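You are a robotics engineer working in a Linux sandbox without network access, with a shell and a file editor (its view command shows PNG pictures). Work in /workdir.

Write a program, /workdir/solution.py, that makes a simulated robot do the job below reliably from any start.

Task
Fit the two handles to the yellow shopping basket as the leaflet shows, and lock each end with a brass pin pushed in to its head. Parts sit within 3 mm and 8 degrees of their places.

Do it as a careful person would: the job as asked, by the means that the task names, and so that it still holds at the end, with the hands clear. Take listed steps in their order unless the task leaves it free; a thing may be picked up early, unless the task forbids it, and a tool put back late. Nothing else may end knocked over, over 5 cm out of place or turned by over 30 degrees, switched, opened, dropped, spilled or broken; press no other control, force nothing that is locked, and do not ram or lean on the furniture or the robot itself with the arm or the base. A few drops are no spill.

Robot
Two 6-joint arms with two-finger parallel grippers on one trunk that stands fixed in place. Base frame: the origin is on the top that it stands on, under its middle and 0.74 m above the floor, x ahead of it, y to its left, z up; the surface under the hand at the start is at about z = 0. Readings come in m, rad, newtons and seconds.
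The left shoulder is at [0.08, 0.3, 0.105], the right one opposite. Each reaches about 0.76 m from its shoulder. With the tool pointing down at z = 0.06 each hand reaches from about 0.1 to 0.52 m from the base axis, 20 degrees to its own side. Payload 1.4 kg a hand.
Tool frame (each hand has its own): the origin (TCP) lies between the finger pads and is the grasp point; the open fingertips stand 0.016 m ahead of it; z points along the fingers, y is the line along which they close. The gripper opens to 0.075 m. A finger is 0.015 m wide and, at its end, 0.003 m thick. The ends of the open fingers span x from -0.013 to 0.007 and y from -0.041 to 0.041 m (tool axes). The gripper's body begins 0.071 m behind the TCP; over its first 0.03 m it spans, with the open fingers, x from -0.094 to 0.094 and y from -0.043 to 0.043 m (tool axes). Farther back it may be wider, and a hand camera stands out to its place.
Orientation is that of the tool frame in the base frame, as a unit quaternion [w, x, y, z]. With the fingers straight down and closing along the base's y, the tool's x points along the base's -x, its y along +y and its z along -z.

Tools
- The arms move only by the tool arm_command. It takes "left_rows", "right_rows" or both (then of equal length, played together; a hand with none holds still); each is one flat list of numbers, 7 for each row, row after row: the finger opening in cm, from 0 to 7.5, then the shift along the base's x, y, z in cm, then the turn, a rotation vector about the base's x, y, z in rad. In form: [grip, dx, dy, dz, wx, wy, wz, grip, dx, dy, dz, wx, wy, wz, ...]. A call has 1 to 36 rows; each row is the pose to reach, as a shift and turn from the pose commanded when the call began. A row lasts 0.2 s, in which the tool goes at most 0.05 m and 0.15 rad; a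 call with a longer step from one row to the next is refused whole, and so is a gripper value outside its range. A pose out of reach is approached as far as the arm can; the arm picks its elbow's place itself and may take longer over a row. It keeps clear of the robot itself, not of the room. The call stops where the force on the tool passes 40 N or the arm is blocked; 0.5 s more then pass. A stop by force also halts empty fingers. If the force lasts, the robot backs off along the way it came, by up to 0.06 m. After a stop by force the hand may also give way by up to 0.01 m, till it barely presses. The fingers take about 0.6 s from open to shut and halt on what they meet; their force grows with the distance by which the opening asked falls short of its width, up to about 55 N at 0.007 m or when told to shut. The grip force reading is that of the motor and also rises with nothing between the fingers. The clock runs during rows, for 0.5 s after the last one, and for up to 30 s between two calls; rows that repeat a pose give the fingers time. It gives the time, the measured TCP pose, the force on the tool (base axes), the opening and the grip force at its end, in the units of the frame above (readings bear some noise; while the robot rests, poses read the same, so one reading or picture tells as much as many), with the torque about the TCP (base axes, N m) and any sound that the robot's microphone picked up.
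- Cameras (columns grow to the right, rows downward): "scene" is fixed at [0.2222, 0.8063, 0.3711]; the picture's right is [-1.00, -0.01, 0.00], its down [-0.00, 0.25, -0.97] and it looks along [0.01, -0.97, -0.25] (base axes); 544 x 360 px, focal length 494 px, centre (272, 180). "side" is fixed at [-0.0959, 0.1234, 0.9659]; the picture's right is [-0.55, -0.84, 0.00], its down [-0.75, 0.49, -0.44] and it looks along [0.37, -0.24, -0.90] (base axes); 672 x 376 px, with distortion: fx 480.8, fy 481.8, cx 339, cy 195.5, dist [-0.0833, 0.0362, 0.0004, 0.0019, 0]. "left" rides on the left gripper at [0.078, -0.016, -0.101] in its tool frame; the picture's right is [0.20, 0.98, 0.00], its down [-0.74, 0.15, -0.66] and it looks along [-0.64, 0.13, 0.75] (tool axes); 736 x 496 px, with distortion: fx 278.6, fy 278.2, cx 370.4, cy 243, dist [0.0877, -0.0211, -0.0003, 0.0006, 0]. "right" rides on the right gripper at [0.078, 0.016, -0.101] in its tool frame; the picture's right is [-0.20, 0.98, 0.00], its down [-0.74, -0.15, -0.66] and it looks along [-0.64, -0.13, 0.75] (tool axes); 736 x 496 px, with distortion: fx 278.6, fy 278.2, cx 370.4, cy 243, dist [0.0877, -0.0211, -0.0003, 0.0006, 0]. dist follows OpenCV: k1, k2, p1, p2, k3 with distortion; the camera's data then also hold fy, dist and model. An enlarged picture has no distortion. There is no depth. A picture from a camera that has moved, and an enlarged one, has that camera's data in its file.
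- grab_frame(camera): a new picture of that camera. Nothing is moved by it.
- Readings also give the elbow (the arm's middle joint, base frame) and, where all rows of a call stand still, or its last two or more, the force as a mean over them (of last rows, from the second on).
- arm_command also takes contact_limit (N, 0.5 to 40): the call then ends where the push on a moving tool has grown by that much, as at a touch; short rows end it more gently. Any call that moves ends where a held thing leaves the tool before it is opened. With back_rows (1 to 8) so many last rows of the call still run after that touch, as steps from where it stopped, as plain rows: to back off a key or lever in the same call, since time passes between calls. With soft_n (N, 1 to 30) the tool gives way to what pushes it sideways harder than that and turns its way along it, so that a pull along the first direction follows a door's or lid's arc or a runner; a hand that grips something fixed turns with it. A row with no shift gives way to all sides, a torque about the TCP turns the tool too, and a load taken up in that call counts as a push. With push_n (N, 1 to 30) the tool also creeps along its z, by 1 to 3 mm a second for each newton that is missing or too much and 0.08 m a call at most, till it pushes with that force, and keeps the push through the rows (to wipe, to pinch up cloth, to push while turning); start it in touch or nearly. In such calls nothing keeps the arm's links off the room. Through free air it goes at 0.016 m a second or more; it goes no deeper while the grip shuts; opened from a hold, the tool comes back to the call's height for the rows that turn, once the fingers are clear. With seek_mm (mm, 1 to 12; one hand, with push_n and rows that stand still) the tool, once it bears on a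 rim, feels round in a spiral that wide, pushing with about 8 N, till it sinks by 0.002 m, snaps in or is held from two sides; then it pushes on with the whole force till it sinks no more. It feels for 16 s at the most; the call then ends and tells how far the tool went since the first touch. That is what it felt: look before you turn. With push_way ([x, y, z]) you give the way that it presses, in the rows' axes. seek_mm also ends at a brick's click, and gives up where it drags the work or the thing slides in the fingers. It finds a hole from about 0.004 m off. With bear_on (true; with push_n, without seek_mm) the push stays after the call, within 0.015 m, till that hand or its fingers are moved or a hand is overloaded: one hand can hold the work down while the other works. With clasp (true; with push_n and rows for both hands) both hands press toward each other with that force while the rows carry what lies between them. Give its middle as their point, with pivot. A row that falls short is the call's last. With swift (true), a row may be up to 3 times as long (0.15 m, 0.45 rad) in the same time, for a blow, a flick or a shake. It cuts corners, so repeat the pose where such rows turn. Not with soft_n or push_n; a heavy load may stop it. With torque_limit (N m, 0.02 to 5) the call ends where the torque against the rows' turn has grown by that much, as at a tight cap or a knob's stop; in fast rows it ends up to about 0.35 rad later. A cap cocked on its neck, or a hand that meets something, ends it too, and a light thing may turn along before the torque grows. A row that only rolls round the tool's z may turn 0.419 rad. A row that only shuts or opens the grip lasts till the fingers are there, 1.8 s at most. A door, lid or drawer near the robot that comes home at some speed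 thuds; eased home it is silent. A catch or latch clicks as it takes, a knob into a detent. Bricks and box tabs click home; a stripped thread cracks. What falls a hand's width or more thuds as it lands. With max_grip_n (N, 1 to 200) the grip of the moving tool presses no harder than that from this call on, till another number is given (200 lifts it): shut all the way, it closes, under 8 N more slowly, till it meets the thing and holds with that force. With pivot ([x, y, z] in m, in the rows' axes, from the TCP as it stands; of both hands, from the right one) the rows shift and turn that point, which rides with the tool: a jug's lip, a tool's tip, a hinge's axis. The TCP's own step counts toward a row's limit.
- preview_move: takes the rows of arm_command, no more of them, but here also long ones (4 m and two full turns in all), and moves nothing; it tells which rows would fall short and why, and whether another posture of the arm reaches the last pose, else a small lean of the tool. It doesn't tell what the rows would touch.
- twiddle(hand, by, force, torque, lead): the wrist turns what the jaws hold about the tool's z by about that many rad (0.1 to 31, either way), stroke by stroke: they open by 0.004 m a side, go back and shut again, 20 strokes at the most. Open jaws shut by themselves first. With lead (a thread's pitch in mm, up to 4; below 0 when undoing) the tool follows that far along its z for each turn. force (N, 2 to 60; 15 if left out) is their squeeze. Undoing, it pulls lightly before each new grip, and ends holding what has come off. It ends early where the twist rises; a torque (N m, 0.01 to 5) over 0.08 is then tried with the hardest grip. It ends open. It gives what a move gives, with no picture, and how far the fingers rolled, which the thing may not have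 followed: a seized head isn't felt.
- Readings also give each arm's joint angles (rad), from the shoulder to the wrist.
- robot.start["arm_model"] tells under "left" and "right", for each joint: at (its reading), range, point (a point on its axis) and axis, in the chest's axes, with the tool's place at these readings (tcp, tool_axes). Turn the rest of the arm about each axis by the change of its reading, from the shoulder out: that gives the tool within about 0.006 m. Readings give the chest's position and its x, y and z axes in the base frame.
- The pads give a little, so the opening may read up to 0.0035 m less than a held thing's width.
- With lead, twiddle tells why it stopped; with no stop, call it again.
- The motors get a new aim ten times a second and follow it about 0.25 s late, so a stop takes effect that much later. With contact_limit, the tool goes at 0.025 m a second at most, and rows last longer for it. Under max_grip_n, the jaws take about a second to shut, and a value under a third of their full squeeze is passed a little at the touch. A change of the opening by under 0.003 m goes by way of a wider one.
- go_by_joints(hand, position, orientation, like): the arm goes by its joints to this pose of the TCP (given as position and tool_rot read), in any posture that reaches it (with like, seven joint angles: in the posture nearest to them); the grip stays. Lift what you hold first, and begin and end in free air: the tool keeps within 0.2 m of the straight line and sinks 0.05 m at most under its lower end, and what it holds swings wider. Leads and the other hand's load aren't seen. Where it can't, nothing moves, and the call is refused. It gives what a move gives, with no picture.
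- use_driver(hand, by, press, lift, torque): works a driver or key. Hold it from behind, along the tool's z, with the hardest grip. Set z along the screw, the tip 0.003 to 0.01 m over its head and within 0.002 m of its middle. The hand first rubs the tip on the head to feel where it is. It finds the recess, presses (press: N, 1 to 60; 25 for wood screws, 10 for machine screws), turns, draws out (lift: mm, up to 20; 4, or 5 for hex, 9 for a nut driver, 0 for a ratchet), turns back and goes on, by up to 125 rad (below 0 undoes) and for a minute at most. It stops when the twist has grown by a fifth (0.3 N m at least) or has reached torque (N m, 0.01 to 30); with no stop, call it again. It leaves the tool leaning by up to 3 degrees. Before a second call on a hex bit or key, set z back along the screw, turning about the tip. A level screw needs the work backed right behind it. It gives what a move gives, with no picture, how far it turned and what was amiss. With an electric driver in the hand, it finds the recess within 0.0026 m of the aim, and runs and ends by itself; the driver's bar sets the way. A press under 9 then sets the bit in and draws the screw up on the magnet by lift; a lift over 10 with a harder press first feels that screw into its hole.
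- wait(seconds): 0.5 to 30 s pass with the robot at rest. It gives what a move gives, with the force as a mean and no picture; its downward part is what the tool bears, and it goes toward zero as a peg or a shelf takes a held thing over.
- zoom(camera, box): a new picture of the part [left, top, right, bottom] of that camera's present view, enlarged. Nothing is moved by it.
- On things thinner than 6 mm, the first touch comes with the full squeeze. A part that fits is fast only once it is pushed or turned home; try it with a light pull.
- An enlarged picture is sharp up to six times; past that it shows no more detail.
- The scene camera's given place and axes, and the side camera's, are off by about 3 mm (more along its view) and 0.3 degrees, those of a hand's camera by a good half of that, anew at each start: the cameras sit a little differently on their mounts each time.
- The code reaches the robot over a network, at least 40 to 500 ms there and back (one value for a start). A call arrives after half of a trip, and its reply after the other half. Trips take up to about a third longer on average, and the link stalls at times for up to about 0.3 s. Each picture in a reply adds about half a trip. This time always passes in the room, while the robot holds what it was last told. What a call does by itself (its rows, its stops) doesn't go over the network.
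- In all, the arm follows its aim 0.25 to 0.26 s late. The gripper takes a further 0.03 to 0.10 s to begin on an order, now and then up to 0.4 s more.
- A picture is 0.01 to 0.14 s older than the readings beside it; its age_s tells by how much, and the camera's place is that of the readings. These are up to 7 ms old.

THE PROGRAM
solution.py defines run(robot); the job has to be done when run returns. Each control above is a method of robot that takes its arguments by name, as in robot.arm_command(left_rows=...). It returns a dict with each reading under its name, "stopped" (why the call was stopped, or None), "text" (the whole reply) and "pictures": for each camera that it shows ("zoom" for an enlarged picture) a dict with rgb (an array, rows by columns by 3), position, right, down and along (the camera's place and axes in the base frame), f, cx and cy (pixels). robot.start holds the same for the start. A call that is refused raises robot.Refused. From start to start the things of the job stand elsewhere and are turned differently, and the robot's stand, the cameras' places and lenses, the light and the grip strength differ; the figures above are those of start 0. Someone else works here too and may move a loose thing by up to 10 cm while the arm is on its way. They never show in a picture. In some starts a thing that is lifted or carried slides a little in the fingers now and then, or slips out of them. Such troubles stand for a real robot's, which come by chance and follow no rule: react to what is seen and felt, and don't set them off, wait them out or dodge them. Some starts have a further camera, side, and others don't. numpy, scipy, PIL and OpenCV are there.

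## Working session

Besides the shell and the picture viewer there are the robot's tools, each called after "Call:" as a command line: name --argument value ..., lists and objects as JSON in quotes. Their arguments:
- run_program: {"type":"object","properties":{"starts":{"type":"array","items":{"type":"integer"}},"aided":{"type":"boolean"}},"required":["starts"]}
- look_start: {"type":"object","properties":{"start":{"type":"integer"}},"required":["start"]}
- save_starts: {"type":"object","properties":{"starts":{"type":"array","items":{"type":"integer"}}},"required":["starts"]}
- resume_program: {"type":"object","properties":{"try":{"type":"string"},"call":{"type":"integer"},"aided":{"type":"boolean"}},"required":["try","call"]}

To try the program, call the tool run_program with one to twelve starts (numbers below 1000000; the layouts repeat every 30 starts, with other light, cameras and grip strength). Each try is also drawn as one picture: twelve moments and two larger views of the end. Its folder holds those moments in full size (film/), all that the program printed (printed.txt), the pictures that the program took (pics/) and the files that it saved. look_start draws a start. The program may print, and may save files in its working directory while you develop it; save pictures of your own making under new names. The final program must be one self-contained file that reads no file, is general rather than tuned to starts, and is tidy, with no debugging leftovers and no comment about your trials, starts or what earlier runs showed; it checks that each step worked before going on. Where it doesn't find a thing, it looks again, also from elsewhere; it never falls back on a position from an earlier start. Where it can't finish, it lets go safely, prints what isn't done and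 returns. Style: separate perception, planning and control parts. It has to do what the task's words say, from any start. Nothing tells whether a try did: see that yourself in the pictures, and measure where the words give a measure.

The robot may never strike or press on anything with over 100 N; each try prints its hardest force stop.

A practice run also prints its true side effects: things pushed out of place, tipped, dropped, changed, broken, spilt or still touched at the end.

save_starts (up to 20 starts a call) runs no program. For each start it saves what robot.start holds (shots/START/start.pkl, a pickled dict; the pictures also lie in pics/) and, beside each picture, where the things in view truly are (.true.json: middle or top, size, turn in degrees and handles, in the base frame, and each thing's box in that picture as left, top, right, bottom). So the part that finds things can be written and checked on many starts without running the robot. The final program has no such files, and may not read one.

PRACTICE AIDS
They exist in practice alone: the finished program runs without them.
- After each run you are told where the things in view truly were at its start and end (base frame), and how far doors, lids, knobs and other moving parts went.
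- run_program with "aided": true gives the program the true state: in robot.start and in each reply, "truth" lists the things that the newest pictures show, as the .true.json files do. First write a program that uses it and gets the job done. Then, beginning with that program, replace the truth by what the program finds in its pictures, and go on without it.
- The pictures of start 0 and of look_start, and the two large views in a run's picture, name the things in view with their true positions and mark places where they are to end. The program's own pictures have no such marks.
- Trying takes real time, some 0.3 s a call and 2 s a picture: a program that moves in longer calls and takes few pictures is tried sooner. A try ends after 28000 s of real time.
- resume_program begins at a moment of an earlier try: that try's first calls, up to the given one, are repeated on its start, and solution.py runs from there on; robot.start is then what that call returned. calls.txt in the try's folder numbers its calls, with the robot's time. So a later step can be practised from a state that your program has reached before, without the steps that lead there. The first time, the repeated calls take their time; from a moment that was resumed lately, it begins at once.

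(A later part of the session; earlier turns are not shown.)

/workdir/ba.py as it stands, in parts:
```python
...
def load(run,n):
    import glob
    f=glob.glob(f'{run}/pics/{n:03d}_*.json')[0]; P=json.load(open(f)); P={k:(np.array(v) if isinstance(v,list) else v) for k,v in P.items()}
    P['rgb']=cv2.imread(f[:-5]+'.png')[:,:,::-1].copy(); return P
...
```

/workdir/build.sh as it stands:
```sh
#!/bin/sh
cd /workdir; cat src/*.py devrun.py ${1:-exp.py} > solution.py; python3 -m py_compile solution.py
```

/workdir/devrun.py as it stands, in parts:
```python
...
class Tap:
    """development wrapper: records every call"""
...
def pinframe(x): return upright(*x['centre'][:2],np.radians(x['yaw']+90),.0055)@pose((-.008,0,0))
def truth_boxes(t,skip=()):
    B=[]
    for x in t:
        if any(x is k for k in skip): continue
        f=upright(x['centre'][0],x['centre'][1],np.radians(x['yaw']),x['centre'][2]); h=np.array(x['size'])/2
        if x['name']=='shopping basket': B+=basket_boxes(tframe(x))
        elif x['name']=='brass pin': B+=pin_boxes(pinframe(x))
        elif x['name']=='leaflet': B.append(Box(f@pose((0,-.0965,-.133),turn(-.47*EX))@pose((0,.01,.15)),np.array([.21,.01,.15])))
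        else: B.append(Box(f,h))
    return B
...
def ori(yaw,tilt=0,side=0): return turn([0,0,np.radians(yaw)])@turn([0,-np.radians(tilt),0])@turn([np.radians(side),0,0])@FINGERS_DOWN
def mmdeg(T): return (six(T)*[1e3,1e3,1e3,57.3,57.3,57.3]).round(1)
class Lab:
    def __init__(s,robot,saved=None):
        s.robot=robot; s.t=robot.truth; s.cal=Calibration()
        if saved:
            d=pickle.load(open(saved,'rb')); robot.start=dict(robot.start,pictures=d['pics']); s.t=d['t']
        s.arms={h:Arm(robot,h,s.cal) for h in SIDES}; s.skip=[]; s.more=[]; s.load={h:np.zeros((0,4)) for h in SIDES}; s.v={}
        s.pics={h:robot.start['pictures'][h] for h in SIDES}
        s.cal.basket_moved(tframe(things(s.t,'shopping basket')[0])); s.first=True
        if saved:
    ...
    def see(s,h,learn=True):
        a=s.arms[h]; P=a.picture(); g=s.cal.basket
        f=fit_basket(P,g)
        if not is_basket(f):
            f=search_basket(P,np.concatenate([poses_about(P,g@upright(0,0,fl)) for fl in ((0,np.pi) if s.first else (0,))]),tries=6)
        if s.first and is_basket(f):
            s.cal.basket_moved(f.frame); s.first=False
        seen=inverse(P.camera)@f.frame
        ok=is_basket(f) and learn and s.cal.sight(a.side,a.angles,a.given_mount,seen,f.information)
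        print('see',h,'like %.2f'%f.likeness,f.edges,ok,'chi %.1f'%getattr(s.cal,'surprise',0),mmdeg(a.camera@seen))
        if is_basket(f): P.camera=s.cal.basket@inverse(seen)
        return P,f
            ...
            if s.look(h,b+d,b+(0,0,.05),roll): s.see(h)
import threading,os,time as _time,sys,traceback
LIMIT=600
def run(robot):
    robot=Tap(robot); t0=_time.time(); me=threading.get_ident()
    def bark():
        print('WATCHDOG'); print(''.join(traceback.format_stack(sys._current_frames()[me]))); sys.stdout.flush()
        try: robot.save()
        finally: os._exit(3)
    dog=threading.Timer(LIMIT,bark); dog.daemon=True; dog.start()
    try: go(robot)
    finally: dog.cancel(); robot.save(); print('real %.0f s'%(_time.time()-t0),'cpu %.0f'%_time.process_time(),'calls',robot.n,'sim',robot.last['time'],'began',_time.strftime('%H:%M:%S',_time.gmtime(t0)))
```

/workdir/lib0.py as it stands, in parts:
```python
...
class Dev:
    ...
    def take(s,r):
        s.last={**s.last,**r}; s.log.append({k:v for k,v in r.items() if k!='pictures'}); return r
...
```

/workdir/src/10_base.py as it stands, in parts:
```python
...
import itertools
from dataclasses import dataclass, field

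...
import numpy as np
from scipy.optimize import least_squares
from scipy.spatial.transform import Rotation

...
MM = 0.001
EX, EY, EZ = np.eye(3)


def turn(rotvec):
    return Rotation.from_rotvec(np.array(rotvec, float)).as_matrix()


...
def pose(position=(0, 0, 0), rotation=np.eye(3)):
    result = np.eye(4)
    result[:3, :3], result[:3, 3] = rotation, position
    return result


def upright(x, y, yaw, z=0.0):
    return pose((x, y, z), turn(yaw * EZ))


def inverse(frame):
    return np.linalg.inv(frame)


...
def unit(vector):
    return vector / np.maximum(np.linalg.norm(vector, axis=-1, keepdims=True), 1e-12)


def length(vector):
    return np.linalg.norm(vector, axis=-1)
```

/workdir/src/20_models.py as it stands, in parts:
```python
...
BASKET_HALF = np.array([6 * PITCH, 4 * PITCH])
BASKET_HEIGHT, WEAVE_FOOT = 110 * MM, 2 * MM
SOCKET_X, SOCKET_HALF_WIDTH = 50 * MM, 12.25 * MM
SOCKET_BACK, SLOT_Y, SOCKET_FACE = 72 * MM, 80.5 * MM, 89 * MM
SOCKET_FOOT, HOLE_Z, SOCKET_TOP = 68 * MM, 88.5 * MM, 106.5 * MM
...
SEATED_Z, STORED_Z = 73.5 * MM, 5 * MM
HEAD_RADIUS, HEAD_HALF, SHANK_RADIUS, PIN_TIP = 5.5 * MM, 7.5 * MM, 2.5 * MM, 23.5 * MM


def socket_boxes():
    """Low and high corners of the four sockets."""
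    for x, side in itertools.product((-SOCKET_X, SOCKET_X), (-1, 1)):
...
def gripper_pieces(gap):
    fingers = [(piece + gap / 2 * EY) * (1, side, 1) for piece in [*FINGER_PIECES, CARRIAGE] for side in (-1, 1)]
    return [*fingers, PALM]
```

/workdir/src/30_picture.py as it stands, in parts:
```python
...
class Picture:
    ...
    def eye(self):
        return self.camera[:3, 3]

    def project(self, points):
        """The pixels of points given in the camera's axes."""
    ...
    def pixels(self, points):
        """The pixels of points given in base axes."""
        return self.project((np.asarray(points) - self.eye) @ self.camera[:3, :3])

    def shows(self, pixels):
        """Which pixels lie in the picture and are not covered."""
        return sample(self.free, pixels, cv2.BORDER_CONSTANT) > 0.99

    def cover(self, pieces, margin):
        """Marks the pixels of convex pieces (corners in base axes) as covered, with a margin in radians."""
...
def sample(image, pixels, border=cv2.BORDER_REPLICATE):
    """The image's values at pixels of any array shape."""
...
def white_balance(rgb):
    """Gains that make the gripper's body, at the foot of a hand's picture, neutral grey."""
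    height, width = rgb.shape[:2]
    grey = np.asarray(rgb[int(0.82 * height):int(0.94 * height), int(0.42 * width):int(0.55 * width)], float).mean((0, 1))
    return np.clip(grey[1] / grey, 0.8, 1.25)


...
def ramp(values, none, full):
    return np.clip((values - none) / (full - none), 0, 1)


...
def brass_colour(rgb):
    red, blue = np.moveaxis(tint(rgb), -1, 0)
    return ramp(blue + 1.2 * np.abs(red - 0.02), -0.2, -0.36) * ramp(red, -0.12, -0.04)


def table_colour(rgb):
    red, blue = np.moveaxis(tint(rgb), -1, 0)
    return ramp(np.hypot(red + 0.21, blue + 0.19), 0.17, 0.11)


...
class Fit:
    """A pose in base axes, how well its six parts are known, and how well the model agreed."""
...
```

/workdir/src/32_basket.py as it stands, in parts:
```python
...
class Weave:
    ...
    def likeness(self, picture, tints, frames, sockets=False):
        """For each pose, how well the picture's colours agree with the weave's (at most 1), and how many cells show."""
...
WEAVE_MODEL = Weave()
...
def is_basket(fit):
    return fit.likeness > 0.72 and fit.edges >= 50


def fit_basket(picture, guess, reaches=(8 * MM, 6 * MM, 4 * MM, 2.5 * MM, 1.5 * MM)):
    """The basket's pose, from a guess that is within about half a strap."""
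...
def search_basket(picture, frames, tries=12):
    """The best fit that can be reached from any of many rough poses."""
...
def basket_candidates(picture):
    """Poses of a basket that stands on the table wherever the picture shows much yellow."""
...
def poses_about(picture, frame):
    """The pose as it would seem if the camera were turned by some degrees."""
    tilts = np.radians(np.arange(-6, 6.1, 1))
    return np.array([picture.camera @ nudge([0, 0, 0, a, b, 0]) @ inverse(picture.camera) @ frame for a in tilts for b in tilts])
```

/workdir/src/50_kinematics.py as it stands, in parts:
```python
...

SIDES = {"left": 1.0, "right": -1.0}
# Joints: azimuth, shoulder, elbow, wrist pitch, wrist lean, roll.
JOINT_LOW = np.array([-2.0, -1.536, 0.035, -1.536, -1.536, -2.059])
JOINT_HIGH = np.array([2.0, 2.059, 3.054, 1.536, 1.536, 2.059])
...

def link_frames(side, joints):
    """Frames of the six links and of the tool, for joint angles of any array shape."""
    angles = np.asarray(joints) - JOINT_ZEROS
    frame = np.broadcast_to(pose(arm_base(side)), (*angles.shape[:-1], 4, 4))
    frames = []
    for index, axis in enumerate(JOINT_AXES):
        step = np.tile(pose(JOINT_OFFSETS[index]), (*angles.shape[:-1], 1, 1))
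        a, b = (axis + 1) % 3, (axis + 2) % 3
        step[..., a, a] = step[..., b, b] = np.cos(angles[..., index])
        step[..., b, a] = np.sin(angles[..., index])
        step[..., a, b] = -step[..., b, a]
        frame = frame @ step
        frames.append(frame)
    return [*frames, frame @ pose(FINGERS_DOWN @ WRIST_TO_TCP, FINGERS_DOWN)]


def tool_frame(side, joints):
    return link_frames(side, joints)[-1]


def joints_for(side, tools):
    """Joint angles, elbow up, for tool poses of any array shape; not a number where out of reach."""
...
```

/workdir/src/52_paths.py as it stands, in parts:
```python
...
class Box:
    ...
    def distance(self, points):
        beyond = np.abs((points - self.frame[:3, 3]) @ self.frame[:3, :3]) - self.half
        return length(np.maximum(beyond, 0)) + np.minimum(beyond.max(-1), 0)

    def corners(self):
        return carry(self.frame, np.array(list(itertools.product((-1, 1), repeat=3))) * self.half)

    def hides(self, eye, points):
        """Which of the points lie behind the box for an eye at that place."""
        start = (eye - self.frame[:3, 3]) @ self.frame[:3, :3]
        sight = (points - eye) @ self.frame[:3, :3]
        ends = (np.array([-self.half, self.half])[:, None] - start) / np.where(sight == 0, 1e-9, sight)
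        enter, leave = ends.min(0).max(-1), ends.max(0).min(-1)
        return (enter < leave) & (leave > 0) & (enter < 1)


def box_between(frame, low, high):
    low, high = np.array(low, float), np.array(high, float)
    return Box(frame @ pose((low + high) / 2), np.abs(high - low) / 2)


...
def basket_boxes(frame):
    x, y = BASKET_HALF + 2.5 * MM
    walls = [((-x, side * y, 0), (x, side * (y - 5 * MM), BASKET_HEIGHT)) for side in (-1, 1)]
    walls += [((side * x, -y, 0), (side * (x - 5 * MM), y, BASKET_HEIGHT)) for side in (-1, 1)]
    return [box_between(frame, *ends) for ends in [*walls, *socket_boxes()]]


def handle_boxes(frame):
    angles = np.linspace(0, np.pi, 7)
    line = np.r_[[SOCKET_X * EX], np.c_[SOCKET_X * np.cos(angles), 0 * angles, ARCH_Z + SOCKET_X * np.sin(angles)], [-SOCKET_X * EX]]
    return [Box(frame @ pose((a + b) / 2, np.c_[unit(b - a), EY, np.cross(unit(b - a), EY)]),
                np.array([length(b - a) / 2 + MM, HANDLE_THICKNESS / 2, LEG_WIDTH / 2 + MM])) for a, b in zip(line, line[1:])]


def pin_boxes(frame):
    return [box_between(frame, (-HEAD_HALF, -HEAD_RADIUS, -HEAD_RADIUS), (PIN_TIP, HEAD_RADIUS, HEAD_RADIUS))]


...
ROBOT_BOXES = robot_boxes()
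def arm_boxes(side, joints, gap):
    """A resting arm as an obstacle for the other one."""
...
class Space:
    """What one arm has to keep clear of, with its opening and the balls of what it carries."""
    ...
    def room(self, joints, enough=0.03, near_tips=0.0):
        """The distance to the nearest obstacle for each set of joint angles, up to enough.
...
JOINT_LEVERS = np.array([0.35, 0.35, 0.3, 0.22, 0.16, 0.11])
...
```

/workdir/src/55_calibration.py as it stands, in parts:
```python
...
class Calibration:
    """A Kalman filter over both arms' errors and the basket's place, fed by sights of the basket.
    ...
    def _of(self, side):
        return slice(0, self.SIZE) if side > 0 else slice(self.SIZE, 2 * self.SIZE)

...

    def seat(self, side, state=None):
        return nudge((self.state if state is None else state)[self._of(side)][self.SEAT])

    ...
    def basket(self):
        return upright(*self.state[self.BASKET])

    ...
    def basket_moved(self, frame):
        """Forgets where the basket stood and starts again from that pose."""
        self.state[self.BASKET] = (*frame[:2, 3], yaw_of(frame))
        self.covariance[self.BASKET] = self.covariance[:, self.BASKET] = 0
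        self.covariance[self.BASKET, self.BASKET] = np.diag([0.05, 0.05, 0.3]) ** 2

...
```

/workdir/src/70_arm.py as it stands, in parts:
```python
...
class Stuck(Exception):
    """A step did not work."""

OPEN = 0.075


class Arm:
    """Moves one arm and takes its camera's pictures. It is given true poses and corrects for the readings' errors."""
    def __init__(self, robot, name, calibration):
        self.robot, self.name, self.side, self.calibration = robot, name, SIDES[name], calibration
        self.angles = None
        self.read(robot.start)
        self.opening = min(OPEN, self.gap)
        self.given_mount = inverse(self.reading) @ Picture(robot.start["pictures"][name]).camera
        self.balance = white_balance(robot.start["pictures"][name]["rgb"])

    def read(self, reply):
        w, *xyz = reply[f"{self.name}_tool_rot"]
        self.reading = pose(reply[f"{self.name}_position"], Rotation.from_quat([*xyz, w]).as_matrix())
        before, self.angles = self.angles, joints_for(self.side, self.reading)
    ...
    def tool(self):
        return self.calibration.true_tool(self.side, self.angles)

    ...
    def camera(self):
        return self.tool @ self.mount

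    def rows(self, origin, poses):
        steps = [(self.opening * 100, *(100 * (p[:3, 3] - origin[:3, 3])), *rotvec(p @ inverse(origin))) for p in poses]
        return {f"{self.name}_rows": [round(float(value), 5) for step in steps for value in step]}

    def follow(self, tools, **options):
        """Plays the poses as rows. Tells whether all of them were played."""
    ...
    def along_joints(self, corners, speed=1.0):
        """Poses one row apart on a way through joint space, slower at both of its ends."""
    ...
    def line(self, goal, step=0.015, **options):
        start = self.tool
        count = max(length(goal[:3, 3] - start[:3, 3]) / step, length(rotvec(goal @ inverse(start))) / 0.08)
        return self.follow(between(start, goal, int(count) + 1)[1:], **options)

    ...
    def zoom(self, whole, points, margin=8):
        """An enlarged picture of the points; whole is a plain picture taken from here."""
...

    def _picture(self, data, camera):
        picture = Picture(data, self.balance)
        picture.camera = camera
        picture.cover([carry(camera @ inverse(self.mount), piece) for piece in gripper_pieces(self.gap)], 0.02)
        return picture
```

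View /workdir/tmp/a.png

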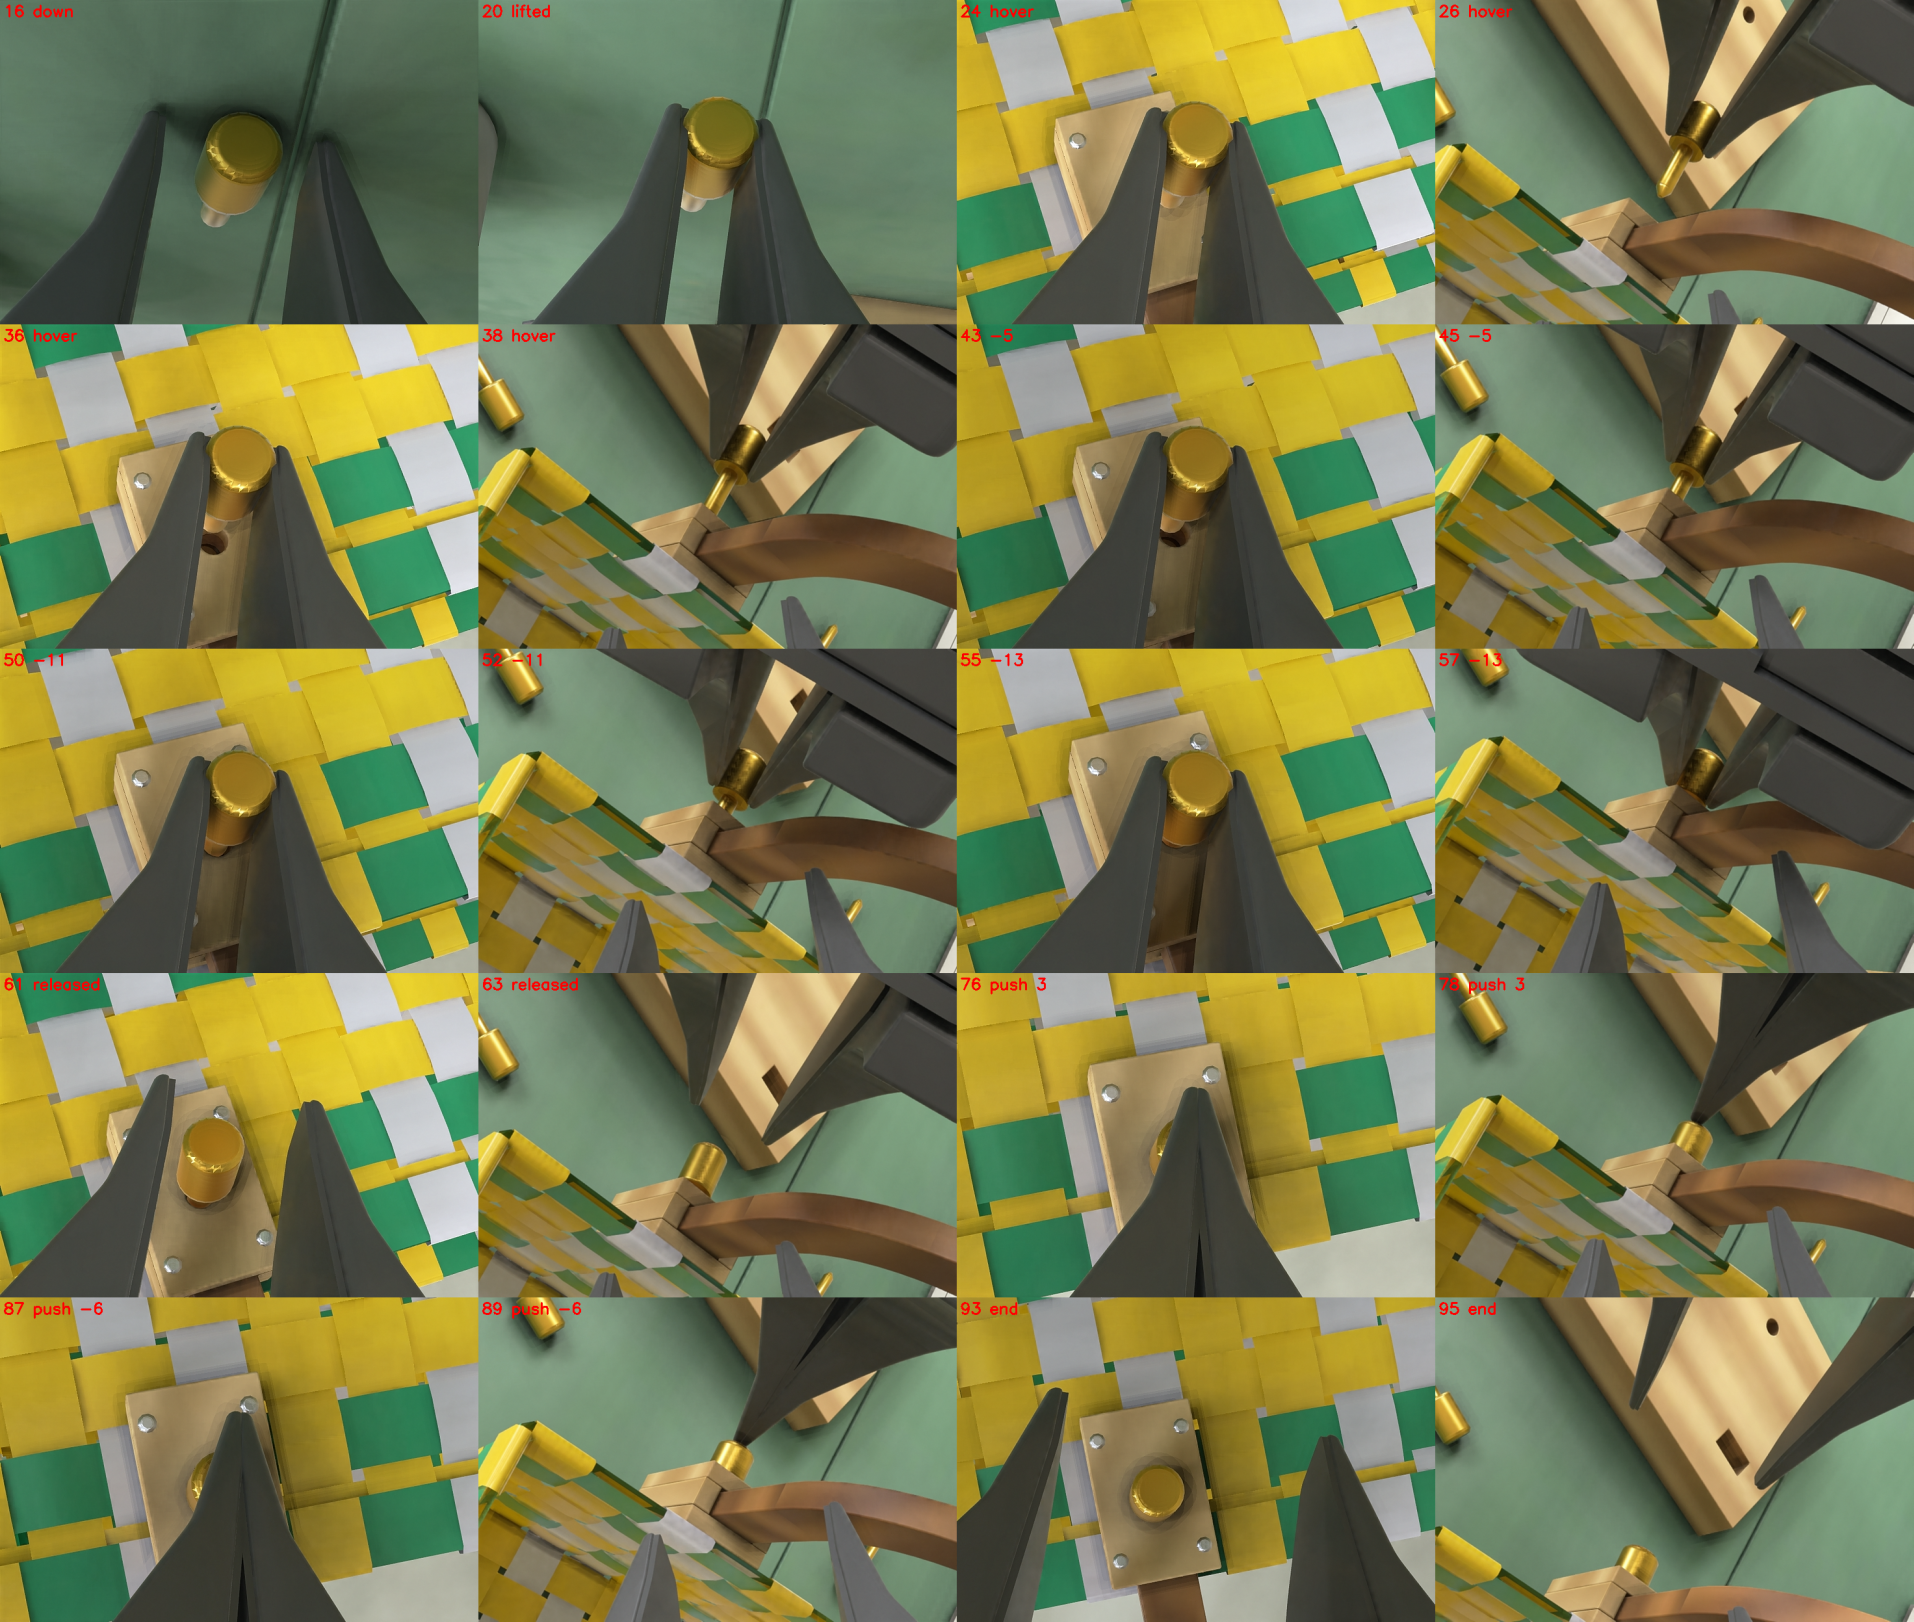

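```bash
cd /workdir; python3 - <<'E'
s=open('src/52_paths.py').read()
a=s.index("    def hides(self"); b=s.index("def box_between")
s=s[:a]+'''    def hides(self, eye, points):
        """Which of the points lie behind the box for an eye at that place."""
        start = (eye - self.frame[:3, 3]) @ self.frame[:3, :3]
        sight = (points - self.frame[:3, 3]) @ self.frame[:3, :3] - start + 1e-9
        first, second = (-self.half - start) / sight, (self.half - start) / sight
        enter, leave = np.minimum(first, second).max(-1), np.maximum(first, second).min(-1)
        return (enter < leave) & (leave > 0) & (enter < 1)


'''+s[b:]
s=s.replace('''def handle_boxes(frame):''','''def basket_hull(frame):
    return box_between(frame, (*-BASKET_HALF - 2 * MM, 0), (*BASKET_HALF + 2 * MM, BASKET_HEIGHT))


def holder_box(frame):
    return box_between(frame, HOLDER_SIZE * (-0.5, -0.5, 0), HOLDER_SIZE * (0.5, 0.5, 1))


def leaflet_boxes(frame):
    """The leaning board and the stand behind it; the frame is at the middle of its foot, x pointing behind it."""
    board = frame @ pose(rotation=turn(LEAFLET_LEAN * EY))
    return [box_between(board, (0, -LEAFLET_HALF, 0), (0.1, LEAFLET_HALF, LEAFLET_SLOPE)),
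            box_between(frame, (0.1, -LEAFLET_HALF, 0), (0.2, LEAFLET_HALF, 0.18))]


def handle_boxes(frame):''')
open('src/52_paths.py','w').write(s)
s=open('src/20_models.py').read()
s=s.replace('''23.5 * MM

''','''23.5 * MM
HOLDER_SIZE, HOLDER_OFFSET = np.array([144, 90, 24]) * MM, 25 * MM
LEAFLET_HALF, LEAFLET_SLOPE, LEAFLET_LEAN = 0.21, 0.3, 0.47

''',1)
open('src/20_models.py','w').write(s)
s=open('src/30_picture.py').read()
s=s.replace('''    def shows(self, pixels):''','''    def on_level(self, pixels, height):
        """Where the rays of the pixels (N, 2) meet a level plane; far away if they don't."""
        lens = np.array([[self.focal[0], 0, self.centre[0]], [0, self.focal[1], self.centre[1]], [0, 0, 1]])
        flat = cv2.undistortPoints(np.array(pixels, float).reshape(-1, 1, 2), lens, self.dist)[:, 0]
        rays = np.c_[flat, np.ones(len(flat))] @ self.camera[:3, :3].T
        return self.eye + rays * (height - self.eye[2]) / np.minimum(rays[:, 2:], -1e-3)

    def shows(self, pixels):''')
open('src/30_picture.py','w').write(s)
E
cat > src/36_table.py <<'E'


# =============================================================================
# Perception: what stands on the table
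# =============================================================================

def table_grid(step, height=0.0):
    xs, ys = np.meshgrid(np.arange(-0.02, 0.64, step), np.arange(-0.58, 0.62, step), indexing="ij")
    return np.stack([xs, ys, np.full(xs.shape, height)], -1)


def in_work_area(points):
    x, y = points[..., 0], points[..., 1]
    return (x > 0.02) & (x < 0.56) & (np.hypot(x - 0.06, np.abs(y) - 0.22) < 0.5) & (np.abs(y) < 0.55)


def brass_spots(picture, hiding):
    """Places on the table that show a patch of brass colour of about a pin's size."""
    brass = cv2.morphologyEx((brass_colour(picture.rgb) * picture.free > 0.5).astype(np.uint8), cv2.MORPH_CLOSE, np.ones((3, 3)))
    count, labels, stats, middles = cv2.connectedComponentsWithStats(brass)
    places = picture.on_level(middles, HEAD_RADIUS)
    depths = (places - picture.eye) @ picture.camera[:3, 2]
    areas = stats[:, cv2.CC_STAT_AREA] * (depths / picture.focal[0]) ** 2
    likely = (np.arange(count) > 0) & (areas > 50 * MM ** 2) & (areas < 900 * MM ** 2) & in_work_area(places)
    for box in hiding:
        likely &= ~box.hides(picture.eye, places)
    ring = 0.03 * np.array([(np.cos(angle), np.sin(angle), 0) for angle in np.arange(0, 6.28, 0.2)])
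    return [place for place in places[likely] if table_colour(sample(picture.rgb, picture.pixels(place + ring))).mean() > 0.2]
E
cat > src/56_views.py <<'E'

# =============================================================================
# Planning: where to look from
# =============================================================================

class Viewpoints:
    """A sample of one arm's postures, from which to choose a place for its camera."""

    def __init__(self, side, mount, lens, rng):
        joints = rng.uniform((-1.7, -1.0, 0.9, 0.0, -0.9, -1.9), (0.7, 0.5, 2.4, 1.42, 0.9, 1.9), (30000, 6)) * (side, 1, 1, 1, 1, 1)
        tools = tool_frame(side, joints)
        cameras = tools @ mount
        ahead = cameras[:, :3, :3] @ unit(np.array([0, -0.35, 1]))
        aim = cameras[:, :3, 3] + ahead * (cameras[:, 2, 3:] - 0.05) / np.maximum(-ahead[:, 2:], 1e-3)
        useful = in_work_area(aim) & (tools[:, 2, 3] > 0.15) & (cameras[:, 2, 3] > 0.17)
        index = np.flatnonzero(useful)[:2500]
        index = index[Space(side, [], OPEN).room(joints[index]) > 0.025]
        self.joints, self.cameras, self.lens = joints[index], cameras[index], lens
        self.eyes = self.cameras[:, :3, 3]

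    def sees(self, points, hiding):
        """For each posture and point: whether it shows in the picture, clear of the fingers and the boxes."""
        parts = []
        for cameras in np.array_split(self.cameras, len(self.cameras) * len(points) // 200000 + 1):
            eyes = cameras[:, None, :3, 3]
            seen = self.lens.shows(self.lens.project((points - eyes) @ cameras[:, :3, :3]))
            rows, columns = np.nonzero(seen)
            for box in hiding:
                seen[rows, columns] &= ~box.hides(eyes[rows, 0], points[columns])
            parts.append(seen)
        return np.concatenate(parts)

    def travel(self, joints):
        return length((self.joints - joints) * JOINT_LEVERS)

    def ranked(self, scores, space, start, margin=0.025):
        """Indices of the free postures that score above zero, best first; near ones are preferred."""
        order = np.argsort(-scores / (1 + 0.5 * self.travel(start)))[:300]
        order = order[scores[order] > 0]
        return order[space.room(self.joints[order], margin) >= margin]
E
cat > src/58_scene.py <<'E'

# =============================================================================
# Planning: the scene
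# =============================================================================

def seat(basket, side):
    """Where a handle stands in the sockets on one side of the basket."""
    return basket @ pose((0, side * SLOT_Y, SEATED_Z))


def hole(basket, side, end):
    """The frame of a pin that is home in a socket."""
    return basket @ upright(end * SOCKET_X, side * (SOCKET_FACE + HEAD_HALF), -side * np.pi / 2, HOLE_Z)


# Before the first look: the most room that the things on the table may take.
UNSEEN = [box_between(np.eye(4), (0.07, -0.5, 0), (0.6, 0.5, 0.125)),
          box_between(pose((0.39, 0, 0), turn(LEAFLET_LEAN * EY)), (0, -0.8, 0), (0.2, 0.8, LEAFLET_SLOPE))]


@dataclass
class Scene:
    """Where things are. Handles and pins are the loose ones; fitted and locked name the sides and sockets that are done."""
    basket: np.ndarray = None
    handles: list = field(default_factory=list)
    pins: list = field(default_factory=list)
    holders: list = field(default_factory=list)
    others: list = field(default_factory=lambda: list(UNSEEN))
    fitted: list = field(default_factory=list)
    locked: list = field(default_factory=list)

    def obstacles(self, without=None):
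        boxes = [*self.others, *map(holder_box, self.holders)]
        boxes += [box for handle in self.handles if handle is not without for box in handle_boxes(handle)]
        boxes += [box for pin in self.pins if pin is not without for box in pin_boxes(pin)]
        if self.basket is not None and self.basket is not without:
            boxes += basket_boxes(self.basket)
            boxes += [box for side in self.fitted for box in handle_boxes(seat(self.basket, side))]
            boxes += [box for socket in self.locked for box in pin_boxes(hole(self.basket, *socket))]
        return boxes
E
cat > src/75_lookout.py <<'E'


# =============================================================================
# Control: both arms, and looking about
# =============================================================================

class Station:
    """Both arms and what is known of the table."""

    def __init__(self, robot):
        self.rng = np.random.default_rng(0)
        self.calibration = Calibration()
        self.arms = [Arm(robot, name, self.calibration) for name in SIDES]
        self.views = {arm: Viewpoints(arm.side, arm.mount, arm.lens, self.rng) for arm in self.arms}
        self.scene = Scene()

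    def other(self, arm):
        return self.arms[1 - self.arms.index(arm)]

    def space(self, arm, without=None):
        return arm.space(self.scene.obstacles(without) + self.other(arm).boxes())

    def move(self, arm, joints, margin=0.018, speed=1.0):
        path = self.space(arm).path(arm.joints, joints, margin, self.rng)
        return path is not None and arm.follow(arm.along_joints(path, speed))

    def rest(self, arm):
        if np.abs(arm.joints - rest_joints(arm.side)).max() > 0.1:
            self.move(arm, rest_joints(arm.side))

    def go_to_view(self, arm, scores):
        """Brings the camera to the best place that it can get to, and gives that place's index."""
        for index in self.views[arm].ranked(scores, self.space(arm), arm.joints)[:4]:
            if self.move(arm, self.views[arm].joints[index]):
                return index
        return None

    def look(self, arm):
        """Takes a picture, and learns from the basket if it shows. Gives the picture and whether it does."""
        picture = arm.picture()
        picture.cover([box.corners() for box in self.other(arm).boxes() + arm.boxes()[:2]], 0.02)
        fit = locate_basket(picture, self.scene.basket)
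        if not is_basket(fit):
            return picture, False
        sight = arm.side, arm.angles, arm.given_mount, inverse(picture.camera) @ fit.frame, fit.information
        if self.scene.basket is None or not self.calibration.sight(*sight):
            self.calibration.basket_moved(fit.frame)
            self.calibration.sight(*sight)
        self.scene.basket, picture.camera = self.calibration.basket, arm.camera
        trace('look', arm.name, '%.2f' % fit.likeness, fit.edges, 'chi %.1f' % self.calibration.surprise, self.scene.basket)
        return picture, True

    def get_bearings(self):
        """Finds the basket and looks at it with each hand at several rolls, which tells the arms' errors."""
        for arm in self.arms:
            arm.line(pose((*arm.tool[:2, 3], 0.158), arm.tool[:3, :3]), step=0.02)
            self.rest(arm)
        middle = np.array(list(itertools.product(np.linspace(0.1, 0.45, 6), np.linspace(-0.22, 0.22, 7), (0.05,))))
        for arm in self.arms:
            views, sights = self.views[arm], 0
            untried = np.ones(len(views.joints))
            for roll in (-1.5, 0, 1.5, -0.8, 0.8, -1.5, 0):
                points = middle if self.scene.basket is None else basket_hull(self.scene.basket).corners()
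                share = views.sees(points, self.other(arm).boxes()).mean(1)
                near = np.minimum(1, 0.36 / length(views.eyes - points.mean(0)))
                index = self.go_to_view(arm, untried * share ** 3 * near * np.exp(-(views.joints[:, 5] - roll * arm.side) ** 2))
                if index is not None:
                    untried[views.travel(views.joints[index]) < 0.08] = 0
                    sights += self.look(arm)[1]
                if sights == 3:
                    break
            self.rest(arm)
        if self.scene.basket is None:
            raise Stuck("the basket was not found")

    def sweep(self):
        """Pictures that show each part of the table about twice, and the pins in them."""
        cells = table_grid(0.025).reshape(-1, 3)
        cells = cells[in_work_area(cells) & (basket_hull(self.scene.basket).distance(cells) > 0.01)]
        cells = cells[np.all([box.distance(cells) > 0.005 for box in ROBOT_BOXES], 0)]
        wanted, pictures, spots = np.ones(len(cells)), [], []
        for arm in self.arms:
            views = self.views[arm]
            sight = views.eyes[:, None] - cells
            worth = views.sees(cells, [basket_hull(self.scene.basket), *self.other(arm).boxes()[2:5]])
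            worth = worth * ramp(sight[..., 2] / length(sight), 0.45, 0.8) * ramp(cells[:, 1] * arm.side, -0.15, 0)
            for _ in range(6):
                scores = worth @ wanted
                index = self.go_to_view(arm, scores) if scores.max() > 14 else None
                if index is None:
                    break
                picture, _ = self.look(arm)
                wanted *= 1 - 0.75 * worth[index] * picture.shows(picture.pixels(cells))
                worth[views.travel(views.joints[index]) < 0.05] = 0
                pictures.append(picture)
                trace('sweep', round(scores[index]), round(wanted.sum()), picture.eye)
                for place in brass_spots(picture, [basket_hull(self.scene.basket)]):
                    if all(length(place - spot) > 0.025 for spot in spots):
                        spots.append(place)
                        arm.zoom(picture, place + 0.03 * CUBE)
            self.rest(arm)
        return pictures
E
python3 - <<'E'
s=open('/workdir/src/70_arm.py').read()
s=s.replace('''OPEN = 0.075


''','')
s=s.replace('''        self.balance = white_balance(robot.start["pictures"][name]["rgb"])
''','''        self.balance = white_balance(robot.start["pictures"][name]["rgb"])
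        self.lens = self._picture(robot.start["pictures"][name], self.camera, 0.06)
        self.lens.free = np.pad(self.lens.free[15:-15, 15:-15], 15)
        self.load = np.zeros((0, 4))
''')
s=s.replace('''    def rows(self, origin''','''    def boxes(self):
        return arm_boxes(self.side, self.joints, self.gap)

    def space(self, obstacles):
        return Space(self.side, obstacles, self.gap, self.load, self.calibration.offsets(self.side))

    def rows(self, origin''')
s=s.replace("def _picture(self, data, camera):","def _picture(self, data, camera, margin=0.02):").replace("gripper_pieces(self.gap)], 0.02)","gripper_pieces(self.gap)], margin)")
open('/workdir/src/70_arm.py','w').write(s)
s=open('/workdir/src/55_calibration.py').read()
s=s.replace('''    def seat(self''','''    def offsets(self, side):
        return self.state[self._of(side)][self.OFFSET].copy()

    def seat(self''')
open('/workdir/src/55_calibration.py','w').write(s)
s=open('/workdir/src/50_kinematics.py').read()
s=s.replace('''def link_frames''','''def rest_joints(side):
    return np.array([0.15 * side, -0.5, 1.55, 1.3, 0, 0])


def link_frames''').replace('''SIDES = {"left": 1.0, "right": -1.0}
''','''SIDES = {"left": 1.0, "right": -1.0}
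OPEN = 0.075
''')
open('/workdir/src/50_kinematics.py','w').write(s)
s=open('/workdir/src/10_base.py').read()
s=s.replace("EX, EY, EZ = np.eye(3)\n","EX, EY, EZ = np.eye(3)\nCUBE = np.array(list(itertools.product((-1, 1), repeat=3)))\n").replace("from scipy.optimize import least_squares\n","").replace("dataclass, field","dataclass, field, replace")
open('/workdir/src/10_base.py','w').write(s)
s=open('/workdir/src/52_paths.py').read()
s=s.replace("np.array(list(itertools.product((-1, 1), repeat=3))) * self.half","CUBE * self.half")
open('/workdir/src/52_paths.py','w').write(s)
s=open('/workdir/src/32_basket.py').read()
s+='''

def locate_basket(picture, last=None):
    """The basket's pose: near where it last stood if it fits there, else anywhere on the table."""
    fits = [Fit(np.eye(4))]
    if last is not None:
        fits.append(fit_basket(picture, last))
        if WEAVE_MODEL.likeness(picture, picture.rgb[..., :2], last[None])[1][0] < 25:
            return fits[-1]
        if fits[-1].likeness < 0.88:
            fits.append(search_basket(picture, poses_about(picture, last), tries=4))
    if max(fit.likeness * is_basket(fit) for fit in fits) < 0.85:
        fits.append(search_basket(picture, basket_candidates(picture)))
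    return max(fits, key=lambda fit: fit.likeness * is_basket(fit))
'''
open('/workdir/src/32_basket.py','w').write(s)
s=open('/workdir/devrun.py').read()
a=s.index("def truth_boxes"); b=s.index("def mmdeg"); c=s.index("class Lab"); d=s.index("import threading")
s=s[:a]+s[b:c]+'''TAP=[]
def trace(*a):
    f=lambda x:(mmdeg(x) if x.shape==(4,4) else x.round(3)) if isinstance(x,np.ndarray) else (round(float(x),4) if isinstance(x,(float,np.floating)) else x)
    print(('%d %.0fs'%(TAP[0].n,TAP[0].last['time'])) if TAP else '',*map(f,a))
'''+s[d:].replace("robot=Tap(robot);","robot=Tap(robot); TAP[:]=[robot];")
open('/workdir/devrun.py','w').write(s)
E
cat > exp.py <<'E'
LIMIT=600
def go(robot):
    S=Station(robot); robot.extra=lambda:{a.name:(a.tool,a.mount) for a in S.arms}|{'basket':S.scene.basket}
    S.get_bearings(); robot.note='sweep'
    P=S.sweep()
    pickle.dump(dict(cams=[p.camera for p in P],free=[np.packbits(p.free>0) for p in P],basket=S.scene.basket,cal=S.calibration.state),open('sweep.pkl','wb'))
E
./build.sh; cat > t.py <<'E'
from dev import *
import time
class R: start=pickle.load(open('shots/4/start.pkl','rb'))
t=time.time(); S=Station(R); print(time.time()-t,[len(v.joints) for v in S.views.values()])
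for a in S.arms:
    print(tool_frame(a.side,rest_joints(a.side))[:3,3], S.space(a).room(rest_joints(a.side)))
    q=joints_for(a.side,pose((*a.tool[:2,3],0.158),a.tool[:3,:3])); print(q,S.space(a).room(q)); 
    t=time.time(); print(S.space(a).path(q,rest_joints(a.side),.018,S.rng),time.time()-t)
    v=S.views[a]; print((S.space(a).room(v.joints)>.025).sum(), np.percentile(v.eyes,[5,50,95],axis=0))
    cells = table_grid(0.025).reshape(-1, 3); cells=cells[in_work_area(cells)]; t=time.time(); w=v.sees(cells,S.other(a).boxes()[2:6]); print(len(cells),time.time()-t,w.sum(1).max())
E
python3 t.py
```

```text
0.7101726531982422 [2382, 2393]
[0.2736 0.3323 0.3105] 0.03
[-0.0066  0.479   1.1005  1.5841 -0.0041  0.0065] -1.0
[array([-0.0066,  0.479 ,  1.1005,  1.5841, -0.0041,  0.0065]), array([ 0.15, -0.5 ,  1.55,  1.3 ,  0.  ,  0.  ])] 0.010482311248779297
1567 [[ 0.0085 -0.0714  0.1978]
 [ 0.1873  0.1615  0.2738]
 [ 0.3752  0.4038  0.4077]]
903 1.2947673797607422 570
[ 0.2736 -0.3323  0.3105] 0.03
[ 0.006   0.4883  1.088   1.5952  0.0041 -0.004 ] -1.0
[array([ 0.006 ,  0.4883,  1.088 ,  1.5952,  0.0041, -0.004 ]), array([-0.15, -0.5 ,  1.55,  1.3 ,  0.  ,  0.  ])] 0.009912967681884766
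1592 [[ 0.0118 -0.3998  0.1944]
 [ 0.1891 -0.1599  0.2784]
 [ 0.3669  0.078   0.4113]]
903 1.258697271347046 588
```

```bash
cd /workdir; python3 - <<'E'
s=open('src/75_lookout.py').read()
s=s.replace('''            arm.line(pose((*arm.tool[:2, 3], 0.158), arm.tool[:3, :3]), step=0.02)
            self.rest(arm)
''','''            arm.follow(arm.along_joints([arm.joints, arm.joints - (0, 0.25, 0, 0, 0, 0), rest_joints(arm.side)]))
''')
open('src/75_lookout.py','w').write(s)
E
./build.sh; cat > t.py <<'E'
from dev import *
A=[]
for s in range(30):
    d=pickle.load(open(f'shots/{s}/start.pkl','rb')); A.append([*d['left_position'],*d['right_position'],*d['left_joint angles'][:2]])
A=np.array(A); print(A.min(0),A.max(0))
E
python3 t.py
```

```text
[ 0.3951  0.2962  0.1032  0.1868 -0.6279  0.1193  0.005   0.447 ] [ 0.3989  0.2976  0.1425  0.3993 -0.2966  0.1315  0.007   0.463 ]
```

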